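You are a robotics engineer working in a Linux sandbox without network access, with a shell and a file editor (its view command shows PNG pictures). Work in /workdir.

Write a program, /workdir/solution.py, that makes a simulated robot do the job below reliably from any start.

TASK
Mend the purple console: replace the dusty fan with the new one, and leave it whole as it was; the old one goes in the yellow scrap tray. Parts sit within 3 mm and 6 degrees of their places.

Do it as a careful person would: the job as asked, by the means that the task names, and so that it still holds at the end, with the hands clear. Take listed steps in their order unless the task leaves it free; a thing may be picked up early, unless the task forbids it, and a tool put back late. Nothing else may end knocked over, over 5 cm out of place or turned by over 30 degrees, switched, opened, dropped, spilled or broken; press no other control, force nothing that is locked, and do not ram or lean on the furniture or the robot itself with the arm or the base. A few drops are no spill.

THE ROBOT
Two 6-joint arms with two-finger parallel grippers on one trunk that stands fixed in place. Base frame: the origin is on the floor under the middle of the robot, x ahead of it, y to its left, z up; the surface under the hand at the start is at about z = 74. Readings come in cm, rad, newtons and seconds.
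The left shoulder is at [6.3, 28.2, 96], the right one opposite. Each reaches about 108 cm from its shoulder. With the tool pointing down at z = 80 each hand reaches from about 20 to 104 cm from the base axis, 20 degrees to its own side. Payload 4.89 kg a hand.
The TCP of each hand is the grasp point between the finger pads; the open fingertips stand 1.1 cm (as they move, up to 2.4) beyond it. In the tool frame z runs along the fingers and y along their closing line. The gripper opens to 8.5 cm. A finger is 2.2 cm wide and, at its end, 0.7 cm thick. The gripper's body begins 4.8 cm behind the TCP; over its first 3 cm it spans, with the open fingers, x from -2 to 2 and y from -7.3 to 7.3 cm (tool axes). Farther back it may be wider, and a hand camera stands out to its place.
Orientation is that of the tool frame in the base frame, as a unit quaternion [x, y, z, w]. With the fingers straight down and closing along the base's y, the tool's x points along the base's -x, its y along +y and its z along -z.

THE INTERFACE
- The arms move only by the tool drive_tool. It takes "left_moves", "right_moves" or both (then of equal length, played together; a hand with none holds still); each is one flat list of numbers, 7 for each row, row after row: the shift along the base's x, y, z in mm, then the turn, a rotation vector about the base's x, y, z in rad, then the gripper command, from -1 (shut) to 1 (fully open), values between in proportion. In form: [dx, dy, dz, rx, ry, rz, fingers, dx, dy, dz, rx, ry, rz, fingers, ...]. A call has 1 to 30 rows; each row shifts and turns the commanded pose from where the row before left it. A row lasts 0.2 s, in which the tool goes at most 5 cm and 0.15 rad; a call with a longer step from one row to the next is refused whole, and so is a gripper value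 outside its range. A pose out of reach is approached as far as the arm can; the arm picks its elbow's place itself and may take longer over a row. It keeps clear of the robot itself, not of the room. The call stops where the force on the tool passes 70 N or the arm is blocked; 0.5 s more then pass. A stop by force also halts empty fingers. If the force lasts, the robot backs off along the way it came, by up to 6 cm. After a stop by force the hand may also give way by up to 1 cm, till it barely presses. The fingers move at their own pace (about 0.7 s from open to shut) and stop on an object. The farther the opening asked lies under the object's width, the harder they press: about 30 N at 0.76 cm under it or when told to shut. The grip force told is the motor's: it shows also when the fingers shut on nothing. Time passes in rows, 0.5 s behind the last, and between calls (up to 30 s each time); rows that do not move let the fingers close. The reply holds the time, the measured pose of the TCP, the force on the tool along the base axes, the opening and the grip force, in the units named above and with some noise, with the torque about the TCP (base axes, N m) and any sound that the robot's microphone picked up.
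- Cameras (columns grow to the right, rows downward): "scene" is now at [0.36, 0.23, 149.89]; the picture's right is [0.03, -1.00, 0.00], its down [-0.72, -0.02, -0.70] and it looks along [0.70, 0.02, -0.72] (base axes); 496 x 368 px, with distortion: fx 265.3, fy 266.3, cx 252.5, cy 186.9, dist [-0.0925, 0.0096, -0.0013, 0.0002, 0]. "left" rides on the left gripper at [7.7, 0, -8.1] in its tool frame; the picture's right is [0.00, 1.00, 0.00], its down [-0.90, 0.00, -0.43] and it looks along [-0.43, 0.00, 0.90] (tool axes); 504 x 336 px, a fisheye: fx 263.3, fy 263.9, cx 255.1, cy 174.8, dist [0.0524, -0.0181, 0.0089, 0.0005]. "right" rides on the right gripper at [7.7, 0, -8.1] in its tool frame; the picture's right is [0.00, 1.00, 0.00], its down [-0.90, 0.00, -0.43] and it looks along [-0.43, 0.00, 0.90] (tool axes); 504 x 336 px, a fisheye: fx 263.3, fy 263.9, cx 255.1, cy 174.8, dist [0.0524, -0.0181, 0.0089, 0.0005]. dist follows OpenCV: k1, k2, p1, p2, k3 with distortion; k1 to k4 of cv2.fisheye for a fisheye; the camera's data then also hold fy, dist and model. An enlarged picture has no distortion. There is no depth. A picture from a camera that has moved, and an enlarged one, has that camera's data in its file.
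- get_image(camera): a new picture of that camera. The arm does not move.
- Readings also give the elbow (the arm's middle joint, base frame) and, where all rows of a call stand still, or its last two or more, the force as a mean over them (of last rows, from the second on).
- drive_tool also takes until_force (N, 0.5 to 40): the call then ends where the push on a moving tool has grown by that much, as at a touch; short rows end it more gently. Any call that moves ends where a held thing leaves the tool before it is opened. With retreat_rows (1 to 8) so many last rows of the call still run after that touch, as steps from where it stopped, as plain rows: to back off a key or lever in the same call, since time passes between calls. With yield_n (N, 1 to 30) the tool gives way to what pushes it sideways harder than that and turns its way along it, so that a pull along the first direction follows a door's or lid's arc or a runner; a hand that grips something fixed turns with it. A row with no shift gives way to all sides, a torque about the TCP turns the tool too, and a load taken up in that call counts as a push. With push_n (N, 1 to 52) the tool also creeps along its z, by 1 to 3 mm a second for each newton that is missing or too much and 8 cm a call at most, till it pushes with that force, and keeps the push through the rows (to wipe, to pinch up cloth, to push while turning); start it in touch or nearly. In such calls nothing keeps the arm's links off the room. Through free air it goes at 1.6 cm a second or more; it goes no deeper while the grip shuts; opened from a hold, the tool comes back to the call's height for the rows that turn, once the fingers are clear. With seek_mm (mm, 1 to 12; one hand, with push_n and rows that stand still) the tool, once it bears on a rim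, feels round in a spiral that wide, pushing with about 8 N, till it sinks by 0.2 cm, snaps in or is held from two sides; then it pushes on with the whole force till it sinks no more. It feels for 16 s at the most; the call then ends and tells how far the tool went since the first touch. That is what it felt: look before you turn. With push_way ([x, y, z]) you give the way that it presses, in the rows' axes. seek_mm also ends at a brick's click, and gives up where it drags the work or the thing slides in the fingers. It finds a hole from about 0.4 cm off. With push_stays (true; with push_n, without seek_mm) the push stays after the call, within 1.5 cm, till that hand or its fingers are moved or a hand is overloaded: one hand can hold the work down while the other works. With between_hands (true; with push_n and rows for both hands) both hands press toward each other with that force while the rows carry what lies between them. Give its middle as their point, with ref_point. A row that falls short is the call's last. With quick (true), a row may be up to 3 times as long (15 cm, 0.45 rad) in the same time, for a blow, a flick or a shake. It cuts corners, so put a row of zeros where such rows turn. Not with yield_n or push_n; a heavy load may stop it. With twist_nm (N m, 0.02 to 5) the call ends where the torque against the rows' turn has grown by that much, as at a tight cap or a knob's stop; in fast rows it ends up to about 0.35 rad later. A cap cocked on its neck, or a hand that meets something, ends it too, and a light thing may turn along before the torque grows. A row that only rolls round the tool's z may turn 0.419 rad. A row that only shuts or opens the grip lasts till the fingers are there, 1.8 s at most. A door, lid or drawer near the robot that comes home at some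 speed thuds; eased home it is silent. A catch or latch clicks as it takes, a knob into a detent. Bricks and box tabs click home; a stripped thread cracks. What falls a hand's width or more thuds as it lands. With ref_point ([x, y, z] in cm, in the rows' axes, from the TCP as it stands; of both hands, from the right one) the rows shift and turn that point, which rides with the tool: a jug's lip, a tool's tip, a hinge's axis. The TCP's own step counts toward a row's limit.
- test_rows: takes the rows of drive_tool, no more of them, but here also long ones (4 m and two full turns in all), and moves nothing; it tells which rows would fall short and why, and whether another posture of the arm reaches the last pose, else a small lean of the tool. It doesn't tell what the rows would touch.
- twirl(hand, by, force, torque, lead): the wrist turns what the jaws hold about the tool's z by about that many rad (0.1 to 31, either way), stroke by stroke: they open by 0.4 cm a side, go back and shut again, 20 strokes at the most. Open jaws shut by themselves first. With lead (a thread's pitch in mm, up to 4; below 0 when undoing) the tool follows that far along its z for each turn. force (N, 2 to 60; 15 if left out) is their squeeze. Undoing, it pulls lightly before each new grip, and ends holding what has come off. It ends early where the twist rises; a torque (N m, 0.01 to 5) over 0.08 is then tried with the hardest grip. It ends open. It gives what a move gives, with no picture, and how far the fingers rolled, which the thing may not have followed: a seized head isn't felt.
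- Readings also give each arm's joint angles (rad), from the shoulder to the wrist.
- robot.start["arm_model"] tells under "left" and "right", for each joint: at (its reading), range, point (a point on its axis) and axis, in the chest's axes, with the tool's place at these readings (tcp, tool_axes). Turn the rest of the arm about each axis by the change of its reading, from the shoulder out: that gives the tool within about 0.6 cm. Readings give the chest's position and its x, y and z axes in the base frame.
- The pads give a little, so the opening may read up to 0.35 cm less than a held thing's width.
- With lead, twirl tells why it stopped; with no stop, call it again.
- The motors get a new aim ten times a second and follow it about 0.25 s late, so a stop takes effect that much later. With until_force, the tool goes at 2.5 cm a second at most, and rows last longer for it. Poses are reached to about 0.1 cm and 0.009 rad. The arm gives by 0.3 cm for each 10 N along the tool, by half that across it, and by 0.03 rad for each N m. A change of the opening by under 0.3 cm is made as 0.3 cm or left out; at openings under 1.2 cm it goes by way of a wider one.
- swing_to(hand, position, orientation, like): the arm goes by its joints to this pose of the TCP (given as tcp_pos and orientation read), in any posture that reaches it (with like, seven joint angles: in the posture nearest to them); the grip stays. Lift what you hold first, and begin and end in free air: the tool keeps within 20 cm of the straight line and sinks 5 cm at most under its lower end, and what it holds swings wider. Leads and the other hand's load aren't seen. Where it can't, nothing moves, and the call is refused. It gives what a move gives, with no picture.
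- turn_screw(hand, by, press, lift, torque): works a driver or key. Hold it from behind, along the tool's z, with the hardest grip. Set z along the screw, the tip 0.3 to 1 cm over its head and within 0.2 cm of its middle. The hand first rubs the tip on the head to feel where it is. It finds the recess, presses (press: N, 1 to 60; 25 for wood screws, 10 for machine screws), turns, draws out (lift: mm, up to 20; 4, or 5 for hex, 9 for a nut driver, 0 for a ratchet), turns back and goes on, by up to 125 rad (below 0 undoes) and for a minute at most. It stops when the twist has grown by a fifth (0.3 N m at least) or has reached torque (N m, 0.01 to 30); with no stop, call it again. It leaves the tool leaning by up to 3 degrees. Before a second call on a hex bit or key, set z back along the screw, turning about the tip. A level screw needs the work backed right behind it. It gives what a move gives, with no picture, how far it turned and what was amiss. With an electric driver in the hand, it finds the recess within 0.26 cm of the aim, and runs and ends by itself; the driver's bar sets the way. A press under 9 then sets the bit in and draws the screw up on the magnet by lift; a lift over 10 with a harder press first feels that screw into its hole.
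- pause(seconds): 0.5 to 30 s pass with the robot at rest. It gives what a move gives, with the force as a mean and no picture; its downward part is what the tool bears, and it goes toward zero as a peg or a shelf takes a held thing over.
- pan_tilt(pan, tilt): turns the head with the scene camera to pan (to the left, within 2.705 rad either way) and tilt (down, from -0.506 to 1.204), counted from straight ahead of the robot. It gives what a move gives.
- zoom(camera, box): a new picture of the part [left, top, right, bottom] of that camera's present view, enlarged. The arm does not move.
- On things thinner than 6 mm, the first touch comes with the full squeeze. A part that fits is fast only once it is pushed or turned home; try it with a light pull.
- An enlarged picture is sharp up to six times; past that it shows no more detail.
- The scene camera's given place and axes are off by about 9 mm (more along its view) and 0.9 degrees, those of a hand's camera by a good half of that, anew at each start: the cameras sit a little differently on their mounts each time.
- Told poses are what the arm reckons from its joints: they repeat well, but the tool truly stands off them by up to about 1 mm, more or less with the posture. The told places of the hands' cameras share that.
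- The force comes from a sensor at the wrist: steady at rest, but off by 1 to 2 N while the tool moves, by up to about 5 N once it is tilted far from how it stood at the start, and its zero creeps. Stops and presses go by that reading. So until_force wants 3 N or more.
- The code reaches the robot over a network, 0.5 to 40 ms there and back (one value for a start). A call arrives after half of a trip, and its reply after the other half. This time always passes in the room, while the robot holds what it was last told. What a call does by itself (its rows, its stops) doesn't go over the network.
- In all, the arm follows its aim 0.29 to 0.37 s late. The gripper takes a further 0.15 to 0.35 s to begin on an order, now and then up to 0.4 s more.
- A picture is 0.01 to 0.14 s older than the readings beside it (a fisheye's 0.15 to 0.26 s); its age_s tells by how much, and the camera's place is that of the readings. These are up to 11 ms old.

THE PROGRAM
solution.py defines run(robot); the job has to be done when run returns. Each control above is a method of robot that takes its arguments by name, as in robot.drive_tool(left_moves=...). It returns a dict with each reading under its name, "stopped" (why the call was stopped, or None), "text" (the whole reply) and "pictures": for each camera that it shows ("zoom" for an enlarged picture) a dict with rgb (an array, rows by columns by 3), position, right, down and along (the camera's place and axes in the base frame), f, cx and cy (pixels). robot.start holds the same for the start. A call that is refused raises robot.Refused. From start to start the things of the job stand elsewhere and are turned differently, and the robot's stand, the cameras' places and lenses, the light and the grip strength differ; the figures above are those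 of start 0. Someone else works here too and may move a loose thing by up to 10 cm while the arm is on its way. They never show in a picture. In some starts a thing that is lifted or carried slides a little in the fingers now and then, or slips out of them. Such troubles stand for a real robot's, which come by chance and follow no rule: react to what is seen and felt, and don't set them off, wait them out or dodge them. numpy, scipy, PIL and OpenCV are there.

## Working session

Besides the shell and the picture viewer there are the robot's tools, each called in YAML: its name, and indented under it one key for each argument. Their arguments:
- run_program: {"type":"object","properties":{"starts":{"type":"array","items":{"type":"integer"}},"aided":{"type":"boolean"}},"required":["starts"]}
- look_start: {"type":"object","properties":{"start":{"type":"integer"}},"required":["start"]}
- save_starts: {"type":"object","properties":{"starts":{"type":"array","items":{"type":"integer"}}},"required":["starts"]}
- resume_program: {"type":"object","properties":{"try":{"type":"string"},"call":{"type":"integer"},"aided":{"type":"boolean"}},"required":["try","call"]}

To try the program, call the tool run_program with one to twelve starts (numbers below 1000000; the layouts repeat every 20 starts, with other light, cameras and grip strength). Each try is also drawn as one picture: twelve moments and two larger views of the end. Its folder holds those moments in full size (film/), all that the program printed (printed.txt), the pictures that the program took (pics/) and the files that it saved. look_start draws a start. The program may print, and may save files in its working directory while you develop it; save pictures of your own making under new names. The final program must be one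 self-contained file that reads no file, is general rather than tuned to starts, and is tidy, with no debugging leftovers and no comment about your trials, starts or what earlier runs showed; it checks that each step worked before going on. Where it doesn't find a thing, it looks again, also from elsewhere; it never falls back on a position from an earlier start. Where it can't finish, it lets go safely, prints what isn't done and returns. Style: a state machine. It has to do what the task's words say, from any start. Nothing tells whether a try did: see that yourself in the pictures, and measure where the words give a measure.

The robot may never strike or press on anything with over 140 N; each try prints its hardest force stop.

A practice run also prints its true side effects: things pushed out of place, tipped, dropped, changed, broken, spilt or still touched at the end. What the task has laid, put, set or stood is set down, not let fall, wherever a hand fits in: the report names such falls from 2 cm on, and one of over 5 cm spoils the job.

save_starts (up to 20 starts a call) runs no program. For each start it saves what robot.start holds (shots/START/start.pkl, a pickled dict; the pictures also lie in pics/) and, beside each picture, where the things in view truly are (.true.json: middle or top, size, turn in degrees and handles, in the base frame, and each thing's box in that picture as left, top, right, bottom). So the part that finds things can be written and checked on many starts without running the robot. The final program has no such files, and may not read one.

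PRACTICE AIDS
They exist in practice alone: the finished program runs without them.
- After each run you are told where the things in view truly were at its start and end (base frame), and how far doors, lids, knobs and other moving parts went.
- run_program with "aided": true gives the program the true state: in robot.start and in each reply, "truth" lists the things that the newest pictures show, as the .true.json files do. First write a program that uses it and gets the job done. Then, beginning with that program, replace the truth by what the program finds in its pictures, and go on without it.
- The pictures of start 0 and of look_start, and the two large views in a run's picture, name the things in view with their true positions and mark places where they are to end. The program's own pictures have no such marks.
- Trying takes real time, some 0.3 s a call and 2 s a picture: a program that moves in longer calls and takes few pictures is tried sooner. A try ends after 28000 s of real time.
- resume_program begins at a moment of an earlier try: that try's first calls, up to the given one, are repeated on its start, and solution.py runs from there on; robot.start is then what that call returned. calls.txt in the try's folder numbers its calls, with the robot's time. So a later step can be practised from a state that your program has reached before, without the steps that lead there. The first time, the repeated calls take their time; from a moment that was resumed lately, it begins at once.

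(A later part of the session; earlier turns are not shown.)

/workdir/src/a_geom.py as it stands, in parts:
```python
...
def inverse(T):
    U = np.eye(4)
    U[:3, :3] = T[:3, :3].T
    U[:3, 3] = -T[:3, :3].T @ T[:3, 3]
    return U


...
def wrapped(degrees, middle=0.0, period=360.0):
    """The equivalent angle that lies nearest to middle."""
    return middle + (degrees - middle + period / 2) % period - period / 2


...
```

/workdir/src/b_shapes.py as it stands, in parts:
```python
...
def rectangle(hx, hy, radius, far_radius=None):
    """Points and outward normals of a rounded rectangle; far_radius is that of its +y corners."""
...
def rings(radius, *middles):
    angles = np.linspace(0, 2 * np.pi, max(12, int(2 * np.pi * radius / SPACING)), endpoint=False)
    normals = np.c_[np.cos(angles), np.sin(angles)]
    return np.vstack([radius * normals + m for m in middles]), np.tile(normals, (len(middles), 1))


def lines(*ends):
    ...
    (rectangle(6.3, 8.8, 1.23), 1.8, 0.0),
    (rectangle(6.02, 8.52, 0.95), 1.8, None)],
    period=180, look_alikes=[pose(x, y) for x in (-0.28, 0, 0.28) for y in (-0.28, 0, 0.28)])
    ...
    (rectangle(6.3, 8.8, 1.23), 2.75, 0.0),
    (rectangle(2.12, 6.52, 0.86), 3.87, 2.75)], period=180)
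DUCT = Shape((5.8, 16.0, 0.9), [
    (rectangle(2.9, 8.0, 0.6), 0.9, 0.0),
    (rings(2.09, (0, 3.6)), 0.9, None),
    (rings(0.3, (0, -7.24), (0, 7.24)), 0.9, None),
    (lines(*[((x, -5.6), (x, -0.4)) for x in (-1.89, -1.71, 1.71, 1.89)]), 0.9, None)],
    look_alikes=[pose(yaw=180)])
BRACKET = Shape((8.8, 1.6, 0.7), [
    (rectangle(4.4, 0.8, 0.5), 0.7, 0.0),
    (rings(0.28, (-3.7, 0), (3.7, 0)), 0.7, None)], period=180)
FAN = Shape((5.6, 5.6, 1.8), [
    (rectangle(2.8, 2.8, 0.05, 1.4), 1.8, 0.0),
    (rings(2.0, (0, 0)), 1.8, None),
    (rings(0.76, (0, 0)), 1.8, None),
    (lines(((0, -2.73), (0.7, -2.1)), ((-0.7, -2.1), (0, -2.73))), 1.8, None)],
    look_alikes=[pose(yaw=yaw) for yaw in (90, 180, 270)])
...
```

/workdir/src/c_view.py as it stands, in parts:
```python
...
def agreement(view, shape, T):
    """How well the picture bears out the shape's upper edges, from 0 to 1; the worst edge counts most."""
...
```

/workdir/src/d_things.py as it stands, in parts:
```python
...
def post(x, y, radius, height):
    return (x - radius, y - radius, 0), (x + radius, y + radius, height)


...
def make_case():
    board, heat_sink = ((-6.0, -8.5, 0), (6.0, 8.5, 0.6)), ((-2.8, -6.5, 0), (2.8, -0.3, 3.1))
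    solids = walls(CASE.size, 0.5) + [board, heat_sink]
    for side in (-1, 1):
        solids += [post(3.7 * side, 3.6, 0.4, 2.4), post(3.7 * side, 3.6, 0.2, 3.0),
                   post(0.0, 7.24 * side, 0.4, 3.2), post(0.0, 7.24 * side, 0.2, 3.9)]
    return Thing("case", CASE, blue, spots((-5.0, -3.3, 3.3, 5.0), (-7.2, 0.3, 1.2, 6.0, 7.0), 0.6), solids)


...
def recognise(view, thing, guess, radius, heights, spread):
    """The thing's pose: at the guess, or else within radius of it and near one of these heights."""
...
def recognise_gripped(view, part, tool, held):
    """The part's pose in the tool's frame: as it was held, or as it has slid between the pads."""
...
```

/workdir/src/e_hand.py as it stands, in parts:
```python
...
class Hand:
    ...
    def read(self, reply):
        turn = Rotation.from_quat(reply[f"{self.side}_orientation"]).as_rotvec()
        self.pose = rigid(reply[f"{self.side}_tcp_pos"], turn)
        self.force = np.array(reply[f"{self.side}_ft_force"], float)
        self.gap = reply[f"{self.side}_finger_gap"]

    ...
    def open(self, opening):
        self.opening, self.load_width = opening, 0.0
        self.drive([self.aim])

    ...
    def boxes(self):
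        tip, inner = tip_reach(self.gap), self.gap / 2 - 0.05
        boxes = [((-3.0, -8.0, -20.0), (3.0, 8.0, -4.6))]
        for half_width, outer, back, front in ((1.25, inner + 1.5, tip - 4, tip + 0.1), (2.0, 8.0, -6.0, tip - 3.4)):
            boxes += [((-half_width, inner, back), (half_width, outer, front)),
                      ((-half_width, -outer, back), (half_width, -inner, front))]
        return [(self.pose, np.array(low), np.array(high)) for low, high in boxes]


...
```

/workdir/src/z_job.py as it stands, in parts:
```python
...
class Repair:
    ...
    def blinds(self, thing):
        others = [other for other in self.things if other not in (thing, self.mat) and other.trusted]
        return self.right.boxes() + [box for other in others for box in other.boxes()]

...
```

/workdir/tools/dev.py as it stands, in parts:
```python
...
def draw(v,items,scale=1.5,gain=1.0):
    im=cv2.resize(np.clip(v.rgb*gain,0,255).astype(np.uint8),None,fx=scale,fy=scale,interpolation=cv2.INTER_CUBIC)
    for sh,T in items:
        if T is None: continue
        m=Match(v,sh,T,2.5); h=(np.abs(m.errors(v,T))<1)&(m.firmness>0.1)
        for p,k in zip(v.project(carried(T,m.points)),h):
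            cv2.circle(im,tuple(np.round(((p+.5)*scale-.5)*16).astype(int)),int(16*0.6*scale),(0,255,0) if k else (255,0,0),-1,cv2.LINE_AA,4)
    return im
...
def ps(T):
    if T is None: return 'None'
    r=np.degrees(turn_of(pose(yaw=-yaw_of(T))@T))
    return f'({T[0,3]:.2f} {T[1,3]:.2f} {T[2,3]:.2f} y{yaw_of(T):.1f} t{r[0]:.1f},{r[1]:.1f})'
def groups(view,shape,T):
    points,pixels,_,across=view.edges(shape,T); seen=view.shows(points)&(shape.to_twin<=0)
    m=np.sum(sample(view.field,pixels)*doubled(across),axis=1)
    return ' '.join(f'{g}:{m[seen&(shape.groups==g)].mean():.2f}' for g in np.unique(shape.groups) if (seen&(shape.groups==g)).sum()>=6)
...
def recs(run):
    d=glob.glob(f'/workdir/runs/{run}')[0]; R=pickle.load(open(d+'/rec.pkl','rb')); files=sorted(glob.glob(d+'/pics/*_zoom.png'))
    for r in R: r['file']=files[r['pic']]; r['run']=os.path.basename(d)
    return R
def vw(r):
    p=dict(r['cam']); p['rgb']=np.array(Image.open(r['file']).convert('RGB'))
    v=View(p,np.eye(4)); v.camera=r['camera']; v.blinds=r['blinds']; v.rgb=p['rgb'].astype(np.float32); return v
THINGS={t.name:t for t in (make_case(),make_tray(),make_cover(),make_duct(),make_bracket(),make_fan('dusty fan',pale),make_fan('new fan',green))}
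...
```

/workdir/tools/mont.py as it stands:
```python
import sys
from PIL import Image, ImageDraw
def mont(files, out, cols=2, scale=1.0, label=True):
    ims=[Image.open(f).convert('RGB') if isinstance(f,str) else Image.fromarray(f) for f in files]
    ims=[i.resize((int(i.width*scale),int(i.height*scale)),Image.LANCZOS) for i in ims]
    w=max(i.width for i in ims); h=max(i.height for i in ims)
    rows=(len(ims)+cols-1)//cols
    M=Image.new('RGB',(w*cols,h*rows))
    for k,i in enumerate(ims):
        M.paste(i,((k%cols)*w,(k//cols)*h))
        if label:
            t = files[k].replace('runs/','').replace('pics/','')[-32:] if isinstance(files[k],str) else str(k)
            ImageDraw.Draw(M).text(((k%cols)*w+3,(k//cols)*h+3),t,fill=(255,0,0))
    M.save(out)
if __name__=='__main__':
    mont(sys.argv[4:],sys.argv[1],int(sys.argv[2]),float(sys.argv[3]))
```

```bash
cd /workdir && cat tools/dev.py && ls runs && grep -v '^   #' runs/018_start0/log.txt | cut -c1-170 | head -150
```

```text
import sys,pickle,glob,json,os,time
import numpy as np, cv2
np.set_printoptions(suppress=True,precision=3,linewidth=200)
sys.path.insert(0,'/workdir/tools')
from mont import mont
for f in sorted(glob.glob('/workdir/src/[a-z]_*.py')): exec(compile(open(f).read(),f,'exec'))
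def fingers0(tool,gap):
    tip=np.interp(gap,[0,4,6,8.5],[2.42,2.26,1.9,1.1]); h=gap/2
    b=[(tool,np.array([-3,-8,-20]),np.array([3,8,-4.6]))]
    for s in (1,-1):
        lo,hi=sorted((s*(h-0.05),s*(h+1.5)));b.append((tool,np.array([-1.25,lo,tip-4]),np.array([1.25,hi,tip+.1])))
        lo,hi=sorted((s*(h-0.05),s*8));b.append((tool,np.array([-2,lo,-6]),np.array([2,hi,tip-3.4])))
    return b
def load0(f,mount=np.eye(4),gap=8.5):
    d=pickle.load(open(f,'rb')); T=np.eye(4); T[:3,:3]=Rotation.from_quat(d['quat']).as_matrix(); T[:3,3]=d['pos']
    v=View(d['pic'],mount); v.blinds=fingers0(T,gap); v.tool=T; v.truth={t['name']:t for t in d['truth'] or []}; v.rgb=np.asarray(d['pic']['rgb'],np.float32)
    return v
def draw(v,items,scale=1.5,gain=1.0):
    im=cv2.resize(np.clip(v.rgb*gain,0,255).astype(np.uint8),None,fx=scale,fy=scale,interpolation=cv2.INTER_CUBIC)
    for sh,T in items:
        if T is None: continue
        m=Match(v,sh,T,2.5); h=(np.abs(m.errors(v,T))<1)&(m.firmness>0.1)
        for p,k in zip(v.project(carried(T,m.points)),h):
            cv2.circle(im,tuple(np.round(((p+.5)*scale-.5)*16).astype(int)),int(16*0.6*scale),(0,255,0) if k else (255,0,0),-1,cv2.LINE_AA,4)
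    return im
def ortho(v,T,z,hx,hy,res=60):
    xs=np.arange(-hx,hx,1/res); ys=np.arange(-hy,hy,1/res)
    X,Y=np.meshgrid(xs,ys,indexing='ij')
    P=carried(T,np.stack([X,Y,np.full_like(X,z)],-1))
    return sample(v.rgb,v.project(P))
def grid(im,hx,hy,res=60,gain=1):
    im=np.clip(im*gain,0,255).astype(np.uint8).copy()
    for x in range(-int(hx),int(hx)+1):
        for y in range(-int(hy),int(hy)+1):
            cv2.drawMarker(im,(int(round((y+hy)*res)),int(round((x+hx)*res))),(255,0,0) if x and y else (255,255,0),cv2.MARKER_CROSS,7,1)
    return im
def ps(T):
    if T is None: return 'None'
    r=np.degrees(turn_of(pose(yaw=-yaw_of(T))@T))
    return f'({T[0,3]:.2f} {T[1,3]:.2f} {T[2,3]:.2f} y{yaw_of(T):.1f} t{r[0]:.1f},{r[1]:.1f})'
def groups(view,shape,T):
    points,pixels,_,across=view.edges(shape,T); seen=view.shows(points)&(shape.to_twin<=0)
    m=np.sum(sample(view.field,pixels)*doubled(across),axis=1)
    return ' '.join(f'{g}:{m[seen&(shape.groups==g)].mean():.2f}' for g in np.unique(shape.groups) if (seen&(shape.groups==g)).sum()>=6)
from PIL import Image
def recs(run):
    d=glob.glob(f'/workdir/runs/{run}')[0]; R=pickle.load(open(d+'/rec.pkl','rb')); files=sorted(glob.glob(d+'/pics/*_zoom.png'))
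    for r in R: r['file']=files[r['pic']]; r['run']=os.path.basename(d)
    return R
def vw(r):
    p=dict(r['cam']); p['rgb']=np.array(Image.open(r['file']).convert('RGB'))
    v=View(p,np.eye(4)); v.camera=r['camera']; v.blinds=r['blinds']; v.rgb=p['rgb'].astype(np.float32); return v
THINGS={t.name:t for t in (make_case(),make_tray(),make_cover(),make_duct(),make_bracket(),make_fan('dusty fan',pale),make_fan('new fan',green))}
def show(run,pics,cols=3,scale=1.25,gain=1.0,out='/workdir/view/m.png'):
    R=recs(run); ims=[]
    for p in pics:
        rr=[r for r in R if r['pic']==p]; im=None
        for r in rr:
            v=vw(r)
            if im is None: im=cv2.resize(np.clip(v.rgb*gain,0,255).astype(np.uint8),None,fx=scale,fy=scale,interpolation=cv2.INTER_CUBIC)
            T=r['T'] if r['T'] is not None else r['guess']; sh=THINGS[r['name']].shape
            m=Match(v,sh,T,2.5); h=(np.abs(m.errors(v,T))<1)&(m.firmness>0.1)
            for q,k in zip(v.project(carried(T,m.points)),h):
                cv2.circle(im,tuple(np.round(((q+.5)*scale-.5)*16).astype(int)),int(16*0.6*scale),((0,255,0) if k else (255,0,0)) if r['T'] is not None else (255,255,0),-1,cv2.LINE_AA,4)
        cv2.putText(im,f'p{p}',(30,20),0,0.6,(255,255,0),2); ims.append(im)
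    mont(ims,out,cols,label=False)
def geomfit(R, mk, p0, psp, reach=(5,3,2.5,2), zsp=0.5):
    p=np.array(p0,float); vs=[vw(r) for r in R]; Ts=[r['T'] for r in R]
    for v in vs:
        T,lo,hi=v.blinds[0]; v.blinds[0]=(T,np.array([-2.1,-8,-20]),np.array([2.1,8,-4.7]))
    sps=[np.array([1,1,zsp,0.02,0.02,0.1]) if r['kind']=='held' else np.array([1,1,zsp,0.003,0.003,0.1]) for r in R]
    for rc in reach:
        sh=mk(p); ms=[Match(v,sh,T,rc) for v,T in zip(vs,Ts)]
        idx=[np.array([np.flatnonzero((sh.points==q).all(1))[0] for q in m.points]) for m in ms]
        def res(x):
            s=mk(p+x[:len(p)]); out=[(p+x[:len(p)]-p0)/psp]
            for k,(v,m,T,i) in enumerate(zip(vs,ms,Ts,idx)):
                q=x[len(p)+6*k:len(p)+6*k+6]; m.points=s.points[i]
                out+= [q/sps[k], m.errors(v,T@rigid(q[:3],q[3:]))*np.sqrt(m.firmness)/0.5]
            return np.concatenate(out)
        n=len(p)+6*len(R); r0=res(np.zeros(n)); J=np.array([(res(1e-5*e)-r0)/1e-5 for e in np.eye(n)]).T; d=np.zeros(n)
        for _ in range(8):
            e=r0+J@d; w=1/(1+(e/rc)**2)**2; w[:len(p)]=1
            d=-np.linalg.solve(J.T@(w[:,None]*J),J.T@(w*r0))
        p=p+d[:len(p)]; Ts=[T@rigid(d[len(p)+6*k:][:3],d[len(p)+6*k+3:][:3]) for k,T in enumerate(Ts)]
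    return p,Ts,np.sqrt(np.sum(w*e**2)/np.sum(w))*0.5
002_start0
003_start0
004_start0
005_start0
006_start0
007_start0
008_start0
009_start0
010_start0
011_start0
012_start0
013_start0
014_start0
015_start0
016_start0
017_start0
017_start10
017_start17
017_start5
018_start0
SURVEY cover step 0 #0 t=0
CALIBRATE cover step 0 #3 t=2.1
  see p2 cover (69.10 2.91 76.48 y0.2 t-0.4,-0.1) a=0.95 0.96/0.95/0.94/0.96 0.0s TRUE 69.5 3.0 76.5 y0 t0
  mount [-0.01 -0.   -0.03] [0.0019 0.0057 0.0028] (69.03 3.07 76.50 y0.2 t0.0,0.0) misfit 0.01
  see p3 cover (69.08 3.06 76.54 y0.3 t0.3,0.0) a=0.93 0.95/0.95/0.93/0.92 0.0s TRUE 69.5 3.0 76.5 y0 t0
  mount [0.   0.   0.01] [0.0002 0.0015 0.0071] (69.10 3.00 76.50 y-0.1 t0.0,0.0) misfit 0.15
  see p4 cover (69.07 3.05 76.50 y-0.2 t-0.2,-0.1) a=0.96 0.97/0.95/0.96/0.96 0.0s TRUE 69.5 3.0 76.5 y0 t0
  mount [-0.01  0.11  0.08] [0.0016 0.0025 0.0098] (69.18 3.05 76.51 y-0.2 t0.0,0.0) misfit 0.32
  see p5 cover (69.57 2.78 76.55 y-0.1 t-0.2,-0.2) a=0.95 0.97/0.96/0.96/0.95 0.1s TRUE 69.5 3.0 76.5 y0 t0
  mount [0.06 0.39 0.22] [0.0016 0.0023 0.0096] (69.50 3.11 76.50 y-0.2 t0.0,0.0) misfit 0.32
  see p6 cover (69.49 3.06 76.55 y-0.2 t-0.0,0.4) a=0.88 0.95/0.95/0.83/0.94 0.1s TRUE 69.5 3.0 76.5 y0 t0
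  mount [0.05 0.41 0.27] [0.0023 0.0029 0.0075] (69.52 3.10 76.48 y-0.1 t0.0,0.0) misfit 0.39
  mount [0.05 0.45 0.18] [0.0023 0.0029 0.0075] (69.52 3.10 76.57 y-0.1 t0.0,0.0) misfit 0.39
PREPARE cover step 0 #15 t=19.4
INSPECT cover step 0 #15 t=19.4
  see p7 cover (69.53 3.09 76.60 y-0.1 t0.0,0.1) a=0.93 0.94/0.94/0.92/0.94 0.0s TRUE 69.5 3.0 76.5 y0 t0
GRIP cover step 0 #18 t=21.9
UNCLIP cover step 0 #21 t=27.4
LIFT cover step 0 #36 t=51.5
  held p8 cover (69.53 3.10 78.16 y-0.0 t0.1,0.1) slid (0.03 0.01 -0.01 y0.0 t0.1,-0.1) a=0.86 0.94/0.97/0.90/0.82 TRUE 69.5 3.0 78.1 y0 t0
PARK cover step 0 #39 t=54.2
  held p9 cover (48.42 -15.91 75.20 y-0.1 t0.0,0.0) slid (0.01 0.04 -0.01 y-0.0 t-0.0,-0.1) a=0.89 0.95/0.98/0.91/0.86 TRUE 48.4 -16.0 75.1 y0 t0
PREPARE cover step 0 #46 t=66.1
INSPECT cover step 0 #46 t=66.1
  see p10 cover (48.45 -15.92 74.06 y-0.1 t0.0,0.1) a=0.94 0.93/0.97/0.95/0.95 0.0s TRUE 48.4 -16.0 74.0 y0 t0
PREPARE air duct step 1 #49 t=68.8
INSPECT air duct step 1 #49 t=68.8
  see p11 case (69.67 3.05 74.74 y-0.0 t0.0,0.0) a=0.64 0.60/0.95/0.53/0.90 3.1s TRUE 69.6 2.9 74.7 y0 t0
  see p11 air duct (69.62 3.04 77.99 y-0.0 t0.1,0.0) a=0.90 1.00/0.93/0.87/0.92/0.93 0.1s TRUE 69.6 2.9 77.9 y0 t0
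GRIP air duct step 1 #51 t=71.7
LIFT air duct step 1 #56 t=83.5
  held p12 air duct (69.64 3.07 78.91 y-0.0 t-0.0,0.0) slid (0.01 0.02 0.02 y-0.0 t-0.1,-0.1) a=0.86 0.99/0.83/0.88/0.95/0.84 TRUE 69.6 3.0 78.8 y0 t0
PARK air duct step 1 #59 t=86.1
  held p13 air duct (51.80 16.00 75.13 y-0.0 t-0.1,-0.0) slid (0.01 0.02 -0.03 y-0.0 t-0.0,-0.1) a=0.86 0.98/0.90/0.97/0.96/0.81 TRUE 51.8 15.9 75.1 y0 t0
PREPARE air duct step 1 #66 t=96.2
INSPECT air duct step 1 #66 t=96.2
  see p14 air duct (51.76 15.97 74.05 y-0.0 t-0.0,0.1) a=0.94 0.95/0.97/0.98/0.93/0.93 0.2s TRUE 51.7 15.9 74.0 y0 t0
PREPARE fan bracket step 2 #69 t=99.1
INSPECT fan bracket step 2 #69 t=99.1
  see p15 case (69.63 3.02 74.76 y-0.0 t0.0,0.0) a=0.88 0.96/0.94/0.84/0.96 0.3s TRUE 69.6 2.9 74.7 y0 t0
  see p15 fan bracket (69.60 6.61 77.29 y-0.0 t0.1,0.4) a=0.94 0.97/0.98/0.93 0.0s TRUE 69.6 6.5 77.1 y0 t0
GRIP fan bracket step 2 #71 t=103.0
UNCLIP fan bracket step 2 #75 t=110.0
LIFT fan bracket step 2 #77 t=112.2
  held p16 fan bracket (69.68 6.75 78.45 y-0.1 t0.0,0.3) slid (0.00 0.12 0.03 y-0.1 t0.0,0.3) a=0.90 0.87/0.95/0.98 TRUE 69.7 6.6 78.3 y0 t0
PARK fan bracket step 2 #80 t=114.8
  held p17 fan bracket (50.36 3.00 75.28 y-0.1 t0.0,-0.3) slid (-0.01 -0.02 -0.01 y0.0 t-0.0,-0.0) a=0.76 0.85/0.74/0.77 TRUE 50.4 2.9 75.1 y0 t1
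PREPARE fan bracket step 2 #87 t=124.4
INSPECT fan bracket step 2 #87 t=124.4
  see p18 fan bracket (50.41 3.00 74.13 y-0.1 t-0.1,0.4) a=0.89 0.87/0.87/0.97 0.0s TRUE 50.4 2.9 74.0 y0 t0
PREPARE dusty fan step 3 #90 t=127.9
  see p19 scrap tray (69.52 21.32 74.79 y-0.0 t0.0,0.0) a=0.98 0.99/0.98 0.6s TRUE 69.5 21.2 74.7 y0 t0
INSPECT dusty fan step 3 #94 t=132.5
  see p20 case (69.66 3.11 74.75 y-0.1 t0.0,0.1) a=0.86 0.83/0.95/0.84/0.90 0.4s TRUE 69.6 3.0 74.7 y0 t0
  see p20 dusty fan (69.65 6.72 75.31 y-0.2 t-0.6,-0.4) a=0.76 0.87/0.82/0.66/0.95/0.95 0.1s TRUE 69.6 6.6 75.3 y0 t0
GRIP dusty fan step 3 #96 t=136.7
LIFT dusty fan step 3 #99 t=143.2
  held p21 dusty fan (69.67 6.87 76.12 y-0.2 t-0.7,-0.0) slid (0.03 0.16 -0.15 y0.0 t-0.7,-0.0) a=0.62 0.98/0.61/0.45/0.97/0.99 TRUE 69.6 6.6 76.3 y0 t0
SCRAP dusty fan step 3 #102 t=145.8
  held p22 dusty fan (69.51 21.27 78.60 y-0.1 t0.0,-0.5) slid (0.04 -0.06 0.04 y-0.1 t0.2,-0.4) a=0.65 0.95/0.89/0.45/0.94/0.99 TRUE 69.4 21.0 78.7 y0 t1
  see p22 scrap tray (69.55 21.38 74.75 y-0.1 t0.2,0.0) a=0.91 0.88/0.98 0.1s TRUE 69.5 21.2 74.7 y0 t0
  held p23 dusty fan (69.52 21.26 78.61 y-0.1 t0.1,-0.7) slid (0.01 -0.01 0.02 y-0.1 t0.1,-0.2) a=0.61 0.96/0.69/0.43/0.93/0.98 TRUE 69.4 21.0 78.6 y0 t1
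INSPECT dusty fan step 3 #111 t=157.4
  see p24 scrap tray (69.52 21.35 74.70 y-0.0 t-0.1,0.1) a=0.96 0.96/0.97 0.1s TRUE 69.5 21.2 74.7 y0 t0
  see p24 dusty fan (69.46 21.35 74.98 y0.8 t0.8,-0.2) a=0.75 0.95/0.94/0.61/0.95/0.99 0.1s TRUE 69.4 21.1 75.1 y1 t0
PREPARE new fan step 4 #114 t=160.3
INSPECT new fan step 4 #114 t=160.3
  see p25 new fan (67.53 -14.38 74.83 y-0.0 t2.4,0.3) a=0.80 0.73/0.91/0.95/0.87/0.89 1.7s TRUE 67.5 -14.5 74.7 y0 t0
GRIP new fan step 4 #116 t=163.8
!! MISHAP the fingers met something on the way down
RECOVER new fan step 4 #118 t=169.4
PREPARE new fan step 4 #119 t=171.6
  see p26 case (69.65 3.11 74.76 y-0.0 t-0.0,0.0) a=0.90 0.89/0.96/0.87/0.97 0.3s TRUE 69.6 3.0 74.7 y0 t0
INSPECT new fan step 4 #122 t=177.6
  see p27 new fan (70.28 -19.18 74.81 y-2.1 t-0.4,-0.6) a=0.96 0.95/0.97/0.98/0.97 1.4s TRUE 70.2 -19.2 74.7 y-2 t0
  see p28 new fan (70.25 -19.12 74.77 y-1.8 t-0.8,0.4) a=0.82 0.96/0.95/0.76/0.79/0.99 0.2s TRUE 70.2 -19.2 74.7 y-2 t0
GRIP new fan step 4 #126 t=184.6
LIFT new fan step 4 #131 t=193.2
  held p29 new fan (70.28 -19.06 75.70 y-1.9 t-0.4,0.1) slid (-0.00 0.07 -0.07 y-0.0 t-0.4,0.1) a=0.66 0.98/0.95/0.52/0.61/0.97 TRUE 70.2 -19.2 75.7 y-2 t0
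FIT new fan step 4 #134 t=195.8
  held p30 new fan (69.67 6.74 79.84 y-0.0 t0.6,-0.1) slid (0.00 -0.01 -0.00 y0.1 t0.4,0.1) a=0.67 0.98/0.85/0.53/0.68/0.99 TRUE 69.6 6.5 79.8 y0 t1
  see p30 case (69.68 3.12 74.75 y-0.1 t0.1,0.1) a=0.82 0.89/0.97/0.75/0.93 0.3s TRUE 69.7 3.0 74.7 y0 t0
  held p31 new fan (69.68 6.71 76.37 y-0.0 t-0.0,-0.2) slid (0.01 0.00 0.02 y0.0 t-0.2,-0.1) a=0.67 0.98/0.86/0.52/0.83/0.97 TRUE 69.6 6.5 76.3 y0 t0
  see p31 case (69.69 3.12 74.79 y-0.1 t0.1,0.1) a=0.75 0.89/0.97/0.64/0.98 0.3s TRUE 69.7 3.0 74.7 y0 t0
  held p32 new fan (69.66 6.55 75.45 y-0.1 t-1.0,-0.0) slid (-0.02 -0.19 0.10 y-0.2 t-1.1,0.0) a=0.74 0.98/0.72/0.65/0.86/0.97 TRUE 69.6 6.6 75.3 y0 t1
  see p32 case (69.70 3.10 74.77 y-0.0 t0.0,0.0) a=0.75 0.90/0.97/0.62/0.99 0.4s TRUE 69.6 3.0 74.7 y0 t0
INSPECT new fan step 4 #146 t=213.0
  see p33 case (69.68 3.11 74.74 y-0.1 t0.0,0.1) a=0.86 0.86/0.97/0.84/0.86 0.4s TRUE 69.6 3.0 74.7 y0 t0
  see p33 new fan (69.66 6.66 75.36 y-0.4 t-0.7,-0.4) a=0.78 0.86/0.82/0.71/0.86/0.98 0.1s TRUE 69.6 6.6 75.3 y0 t0
PREPARE fan bracket step 5 #149 t=215.7
INSPECT fan bracket step 5 #149 t=215.7
  see p34 fan bracket (50.37 2.99 74.11 y-0.1 t-0.2,0.3) a=0.89 0.87/0.89/0.97 0.1s TRUE 50.4 2.9 74.0 y0 t0
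GRIP fan bracket step 5 #151 t=219.8
LIFT fan bracket step 5 #155 t=226.9
  held p35 fan bracket (50.38 3.07 75.12 y-0.1 t0.0,0.3) slid (-0.01 0.12 0.07 y-0.1 t0.0,0.3) a=0.71 0.82/0.65/0.80 TRUE 50.4 3.0 75.0 y0 t0
FIT fan bracket step 5 #158 t=229.5
  held p36 fan bracket (69.66 6.71 78.97 y-0.2 t0.4,0.3) slid (-0.03 -0.01 0.03 y-0.0 t-0.0,0.4) a=0.94 0.94/0.95/0.95 TRUE 69.7 6.6 78.8 y0 t0
  see p36 case (69.65 3.09 74.76 y-0.0 t-0.0,0.0) a=0.79 0.88/0.87/0.74/0.91 0.3s TRUE 69.6 3.0 74.7 y0 t0
  held p37 fan bracket (69.63 6.75 78.15 y-0.2 t0.5,0.3) slid (0.01 0.06 -0.04 y-0.0 t0.0,0.0) a=0.94 0.95/0.94/0.95 TRUE 69.7 6.6 78.0 y0 t0
  see p37 case (69.65 3.13 74.74 y-0.0 t-0.0,0.0) a=0.79 0.86/0.82/0.75/0.90 0.3s TRUE 69.6 3.0 74.7 y0 t0
  held p38 fan bracket (69.61 6.68 77.40 y-0.2 t0.1,-0.1) slid (-0.00 -0.05 0.02 y0.0 t-0.0,-0.2) a=0.96 0.98/0.95/0.95 TRUE 69.6 6.6 77.2 y0 t1
  see p38 case (69.68 3.08 74.75 y-0.1 t-0.0,-0.0) a=0.83 0.87/0.86/0.80/0.94 0.3s TRUE 69.6 3.0 74.7 y0 t0
INSPECT fan bracket step 5 #172 t=249.2
  see p39 case (69.66 3.08 74.75 y-0.1 t-0.0,0.0) a=0.87 0.96/0.92/0.83/0.97 0.3s TRUE 69.7 3.0 74.7 y0 t0
  see p39 fan bracket (69.64 6.67 77.28 y-0.1 t0.1,0.5) a=0.96 0.99/0.99/0.95 0.0s TRUE 69.7 6.6 77.1 y0 t0
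PREPARE air duct step 6 #175 t=252.5
INSPECT air duct step 6 #175 t=252.5
  see p40 air duct (51.73 15.97 74.08 y-0.1 t-0.1,0.1) a=0.94 0.95/0.97/0.98/0.94/0.93 0.1s TRUE 51.7 15.9 74.0 y0 t0
GRIP air duct step 6 #177 t=256.5
LIFT air duct step 6 #181 t=263.8
  held p41 air duct (51.79 16.02 75.06 y-0.1 t-0.1,-0.0) slid (0.04 0.02 0.01 y0.0 t0.2,0.1) a=0.88 0.98/0.94/0.98/0.96/0.82 TRUE 51.7 15.9 75.0 y0 t0
FIT air duct step 6 #184 t=266.4
  held p42 air duct (69.63 3.07 79.88 y-0.1 t-0.0,0.1) slid (-0.02 -0.01 0.02 y-0.0 t0.1,0.1) a=0.89 0.99/0.84/0.99/0.96/0.86 TRUE 69.6 3.0 79.8 y0 t0
  see p42 case (69.71 3.13 74.79 y-0.1 t0.0,-0.0) a=0.90 0.90/0.97/0.88/0.95 0.3s TRUE 69.7 3.0 74.7 y0 t0
  held p43 air duct (69.73 3.09 79.01 y-0.0 t-0.1,0.1) slid (0.01 0.01 0.00 y0.0 t-0.1,-0.0) a=0.86 0.99/0.82/0.87/0.95/0.86 TRUE 69.7 3.0 78.9 y0 t0
  see p43 case (69.70 3.14 74.79 y-0.1 t0.1,0.0) a=0.84 0.92/0.97/0.77/0.97 0.3s TRUE 69.7 3.0 74.7 y0 t0
  held p44 air duct (69.68 3.17 77.97 y-0.1 t-0.1,0.1) slid (-0.02 -0.03 -0.03 y-0.0 t-0.2,-0.1) a=0.87 0.99/0.84/0.84/0.96/0.84 TRUE 69.7 3.1 77.9 y0 t0
  see p44 case (69.69 3.12 74.75 y-0.1 t0.1,0.0) a=0.87 0.93/0.97/0.81/0.98 0.4s TRUE 69.7 3.0 74.7 y0 t0
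INSPECT air duct step 6 #198 t=285.5
  see p45 case (69.67 3.12 74.75 y-0.1 t-0.0,0.1) a=0.84 0.89/0.97/0.80/0.85 0.3s TRUE 69.7 3.0 74.7 y0 t0
  see p45 air duct (69.66 3.17 77.99 y-0.1 t0.1,0.2) a=0.93 1.00/0.95/0.92/0.93/0.93 0.1s TRUE 69.7 3.1 77.9 y0 t0
PREPARE cover step 7 #201 t=288.1
INSPECT cover step 7 #201 t=288.1
  see p46 cover (48.43 -15.93 74.06 y-0.1 t-0.0,0.1) a=0.94 0.93/0.97/0.95/0.95 0.1s TRUE 48.4 -16.0 74.0 y0 t0
GRIP cover step 7 #203 t=291.5
LIFT cover step 7 #206 t=297.6
  held p47 cover (48.43 -15.94 75.01 y-0.1 t0.1,0.1) slid (0.04 -0.01 -0.01 y-0.0 t0.1,0.0) a=0.90 0.95/0.98/0.90/0.87 TRUE 48.4 -16.0 75.0 y0 t0
FIT cover step 7 #209 t=300.2
  held p48 cover (69.77 3.14 80.05 y-0.0 t-0.2,-0.4) slid (-0.00 0.02 0.00 y0.1 t0.0,-0.0) a=0.88 0.95/0.96/0.88/0.84 TRUE 69.7 3.0 79.9 y0 t0
  held p49 cover (69.75 3.14 77.57 y-0.1 t-0.1,-0.4) slid (-0.01 0.00 -0.03 y-0.1 t0.0,-0.0) a=0.87 0.94/0.96/0.88/0.84 TRUE 69.7 3.0 77.4 y0 t0
  held p50 cover (69.74 3.16 76.68 y-0.1 t-0.2,-0.1) slid (0.03 -0.01 0.01 y-0.0 t-0.1,-0.0) a=0.88 0.94/0.96/0.87/0.85 TRUE 69.7 3.0 76.6 y0 t0
INSPECT cover step 7 #223 t=321.3
  see p51 cover (69.67 3.10 76.58 y-0.1 t-0.0,0.1) a=0.94 0.96/0.94/0.94/0.94 0.1s TRUE 69.7 3.0 76.5 y0 t0
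FINISH cover step 7 #226 t=323.7
```

```bash
cd /workdir && python3 - <<'E'
import re
def sub(f,a,b):
    s=open(f).read(); assert s.count(a)==1,(f,a,s.count(a)); open(f,'w').write(s.replace(a,b))
f='src/b_shapes.py'
sub(f,"(rectangle(6.02, 8.52, 0.95), 1.8, None)","(rectangle(6.025, 8.52, 0.96), 1.8, None)")
sub(f,"(rectangle(2.12, 6.52, 0.86), 3.87, 2.75)","(rectangle(2.12, 6.52, 0.88), 3.87, 2.75)")
sub(f,"(rectangle(2.9, 8.0, 0.6), 0.9, 0.0)","(rectangle(2.9, 8.0, 0.62), 0.9, 0.0)")
sub(f,"(rings(0.3, (0, -7.24), (0, 7.24)), 0.9, None)","(rings(0.28, (0, -7.2), (0, 7.2)), 0.9, None)")
sub(f,"(-1.89, -1.71, 1.71, 1.89)","(-1.88, -1.72, 1.72, 1.88)")
sub(f,"(rectangle(4.4, 0.8, 0.5), 0.7, 0.0)","(rectangle(4.4, 0.8, 0.53), 0.7, 0.0)")
sub(f,"(rectangle(2.8, 2.8, 0.05, 1.4), 1.8, 0.0)","(rectangle(2.78, 2.78, 0.05, 1.4), 1.8, 0.0)")
sub(f,"(rings(2.0, (0, 0)), 1.8, None)","(rings(2.01, (0, 0)), 1.8, None)")
sub(f,"(rings(0.76, (0, 0)), 1.8, None)","(rings(0.75, (0, 0)), 1.72, None)")
sub(f,"(lines(((0, -2.73), (0.7, -2.1)), ((-0.7, -2.1), (0, -2.73))), 1.8, None)","(lines(((0, -2.7), (0.7, -2.1)), ((-0.7, -2.1), (0, -2.7))), 1.8, None)")
sub('src/d_things.py',"post(0.0, 7.24 * side, 0.4, 3.2), post(0.0, 7.24 * side, 0.2, 3.9)","post(0.0, 7.2 * side, 0.4, 3.2), post(0.0, 7.2 * side, 0.2, 3.9)")
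sub('src/e_hand.py',"boxes = [((-3.0, -8.0, -20.0), (3.0, 8.0, -4.6))]","boxes = [((-2.1, -8.0, -20.0), (2.1, 8.0, -4.7))]")
E
cat > tools/replay.py <<'E'
# re-run recognition on recorded pictures:  replay.py run [names...]
import sys; sys.path.insert(0,'/workdir/tools')
from dev import *
def truth(r):
    t=r['truth'].get({'case':'console case','cover':'console cover','scrap tray':'yellow scrap tray'}.get(r['name'],r['name']))
    return '' if not t else f"TRUE {t['centre'][0]} {t['centre'][1]} {t['foot_top_z'][0]} y{wrapped(t['yaw']+90):.0f} t{t['tilt']}"
def redo(r):
    v=vw(r); th=THINGS[r['name']]
    T0,lo,hi=v.blinds[0]; v.blinds[0]=(T0,np.array([-2.1,-8,-20]),np.array([2.1,8,-4.7]))
    if r['kind']=='held':
        H=recognise_gripped(v,th,r['tool'],inverse(r['tool'])@r['guess']); T=None if H is None else r['tool']@H
    else: T=recognise(v,th,r['guess'],r['radius'],r['heights'],r['spread'])
    return v,T
if __name__=='__main__':
    for r in recs(sys.argv[1]):
        if sys.argv[2:] and not any(n in r['name'] or n==f"p{r['pic']}" for n in sys.argv[2:]): continue
        t=time.time(); v,T=redo(r); sh=THINGS[r['name']].shape
        print(f"p{r['pic']} {r['kind']} {r['name']}",ps(T),'' if T is None else f"a={agreement(v,sh,T):.2f} {groups(v,sh,T)} {v.f/np.linalg.norm(T[:3,3]-v.camera[:3,3]):.0f}px/cm",f'{time.time()-t:.1f}s',truth(r))
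E
python3 tools/replay.py 018_start0 fan | cut -c1-170
```

```text
p15 free fan bracket (69.60 6.61 77.30 y-0.0 t0.1,0.4) a=0.94 0:0.97 1:0.98 4:0.93 17px/cm 0.1s TRUE 69.6 6.5 77.1 y0 t0
p16 held fan bracket (69.66 6.75 78.47 y-0.1 t0.0,0.5) a=0.90 0:0.87 1:0.95 4:0.98 47px/cm 0.1s TRUE 69.7 6.6 78.3 y0 t0
p17 held fan bracket (50.36 3.00 75.29 y-0.0 t0.0,-0.3) a=0.78 0:0.85 1:0.76 4:0.78 47px/cm 0.1s TRUE 50.4 2.9 75.1 y0 t1
p18 free fan bracket (50.40 3.01 74.15 y-0.1 t0.1,0.6) a=0.89 0:0.87 1:0.88 4:0.97 40px/cm 0.1s TRUE 50.4 2.9 74.0 y0 t0
p20 free dusty fan (69.65 6.66 75.42 y-0.3 t-0.5,-0.3) a=0.76 0:0.86 1:0.81 4:0.67 8:0.97 12:0.96 17px/cm 0.2s TRUE 69.6 6.6 75.3 y0 t0
p21 held dusty fan (69.66 6.73 76.37 y-0.1 t-0.1,0.1) a=0.64 0:0.99 1:0.83 4:0.43 8:0.97 12:0.99 44px/cm 0.1s TRUE 69.6 6.6 76.3 y0 t0
p22 held dusty fan (69.48 21.17 78.76 y0.3 t0.4,-0.1) a=0.67 0:0.96 1:0.90 4:0.48 8:0.97 12:0.99 31px/cm 0.1s TRUE 69.4 21.0 78.7 y0 t1
p23 held dusty fan (69.47 21.15 78.77 y0.2 t0.3,-0.2) a=0.63 0:0.96 1:0.81 4:0.43 8:0.97 12:0.99 45px/cm 0.1s TRUE 69.4 21.0 78.6 y0 t1
p24 free dusty fan (69.46 21.36 75.00 y0.9 t1.2,-0.1) a=0.76 0:0.95 1:0.91 4:0.63 8:0.97 12:0.99 25px/cm 0.2s TRUE 69.4 21.1 75.1 y1 t0
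p25 free new fan (67.54 -14.46 74.85 y-0.1 t-0.8,-0.0) a=0.89 0:0.96 1:0.95 4:0.84 8:0.95 12:0.99 29px/cm 1.6s TRUE 67.5 -14.5 74.7 y0 t0
p27 free new fan (70.24 -19.19 74.88 y-1.9 t-0.6,0.4) a=0.97 0:0.96 1:0.97 4:0.99 8:0.98 48px/cm 1.4s TRUE 70.2 -19.2 74.7 y-2 t0
p28 free new fan (70.28 -19.17 74.80 y-2.2 t-0.9,-0.9) a=0.92 0:0.97 1:0.96 4:0.89 8:0.96 12:0.99 44px/cm 0.2s TRUE 70.2 -19.2 74.7 y-2 t0
p29 held new fan (70.26 -19.06 75.74 y-2.2 t0.4,0.1) a=0.86 0:0.96 1:0.93 4:0.79 8:0.93 12:0.99 44px/cm 0.1s TRUE 70.2 -19.2 75.7 y-2 t0
p30 held new fan (69.66 6.71 79.88 y-0.1 t0.7,-0.2) a=0.82 0:0.98 1:0.90 4:0.73 8:0.93 12:0.99 25px/cm 0.1s TRUE 69.6 6.5 79.8 y0 t1
p31 held new fan (69.68 6.66 76.43 y-0.0 t0.2,-0.2) a=0.83 0:0.97 1:0.89 4:0.75 8:0.94 12:0.98 20px/cm 0.1s TRUE 69.6 6.5 76.3 y0 t0
p32 held new fan (69.66 6.73 75.34 y-0.1 t0.8,-0.1) a=0.81 0:0.99 1:0.88 4:0.72 8:0.94 12:0.97 18px/cm 0.1s TRUE 69.6 6.6 75.3 y0 t1
p33 free new fan (69.66 6.61 75.46 y-0.4 t-0.7,-0.4) a=0.85 0:0.86 1:0.81 4:0.83 8:0.94 12:0.98 21px/cm 0.2s TRUE 69.6 6.6 75.3 y0 t0
p34 free fan bracket (50.37 2.99 74.12 y-0.1 t-0.0,0.4) a=0.89 0:0.87 1:0.89 4:0.97 40px/cm 0.1s TRUE 50.4 2.9 74.0 y0 t0
p35 held fan bracket (50.37 3.07 75.13 y-0.1 t0.0,0.3) a=0.78 0:0.83 1:0.77 4:0.80 47px/cm 0.1s TRUE 50.4 3.0 75.0 y0 t0
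p36 held fan bracket (69.65 6.71 78.98 y-0.2 t0.4,0.3) a=0.94 0:0.94 1:0.94 4:0.95 24px/cm 0.1s TRUE 69.7 6.6 78.8 y0 t0
p37 held fan bracket (69.62 6.75 78.16 y-0.2 t0.5,0.3) a=0.94 0:0.95 1:0.94 4:0.95 23px/cm 0.1s TRUE 69.7 6.6 78.0 y0 t0
p38 held fan bracket (69.61 6.68 77.41 y-0.2 t0.1,-0.0) a=0.96 0:0.98 1:0.96 4:0.95 22px/cm 0.1s TRUE 69.6 6.6 77.2 y0 t1
p39 free fan bracket (69.64 6.67 77.29 y-0.1 t0.0,0.4) a=0.96 0:0.99 1:0.99 4:0.95 20px/cm 0.1s TRUE 69.7 6.6 77.1 y0 t0
```

```bash
cd /workdir && python3 -c "
import sys; sys.path.insert(0,'tools')
from replay import *
R=recs('018_start0'); ims=[]
for r in R:
    if r['pic'] in (20,21,29,11) and (('fan' in r['name']) or (r['pic']==11 and r['name']=='case')):
        v,T=redo(r); ims.append(draw(v,[(THINGS[r['name']].shape,T)],1.4))
mont(ims,'view/m.png',2,label=False)
"
```

```text
(no output)
```

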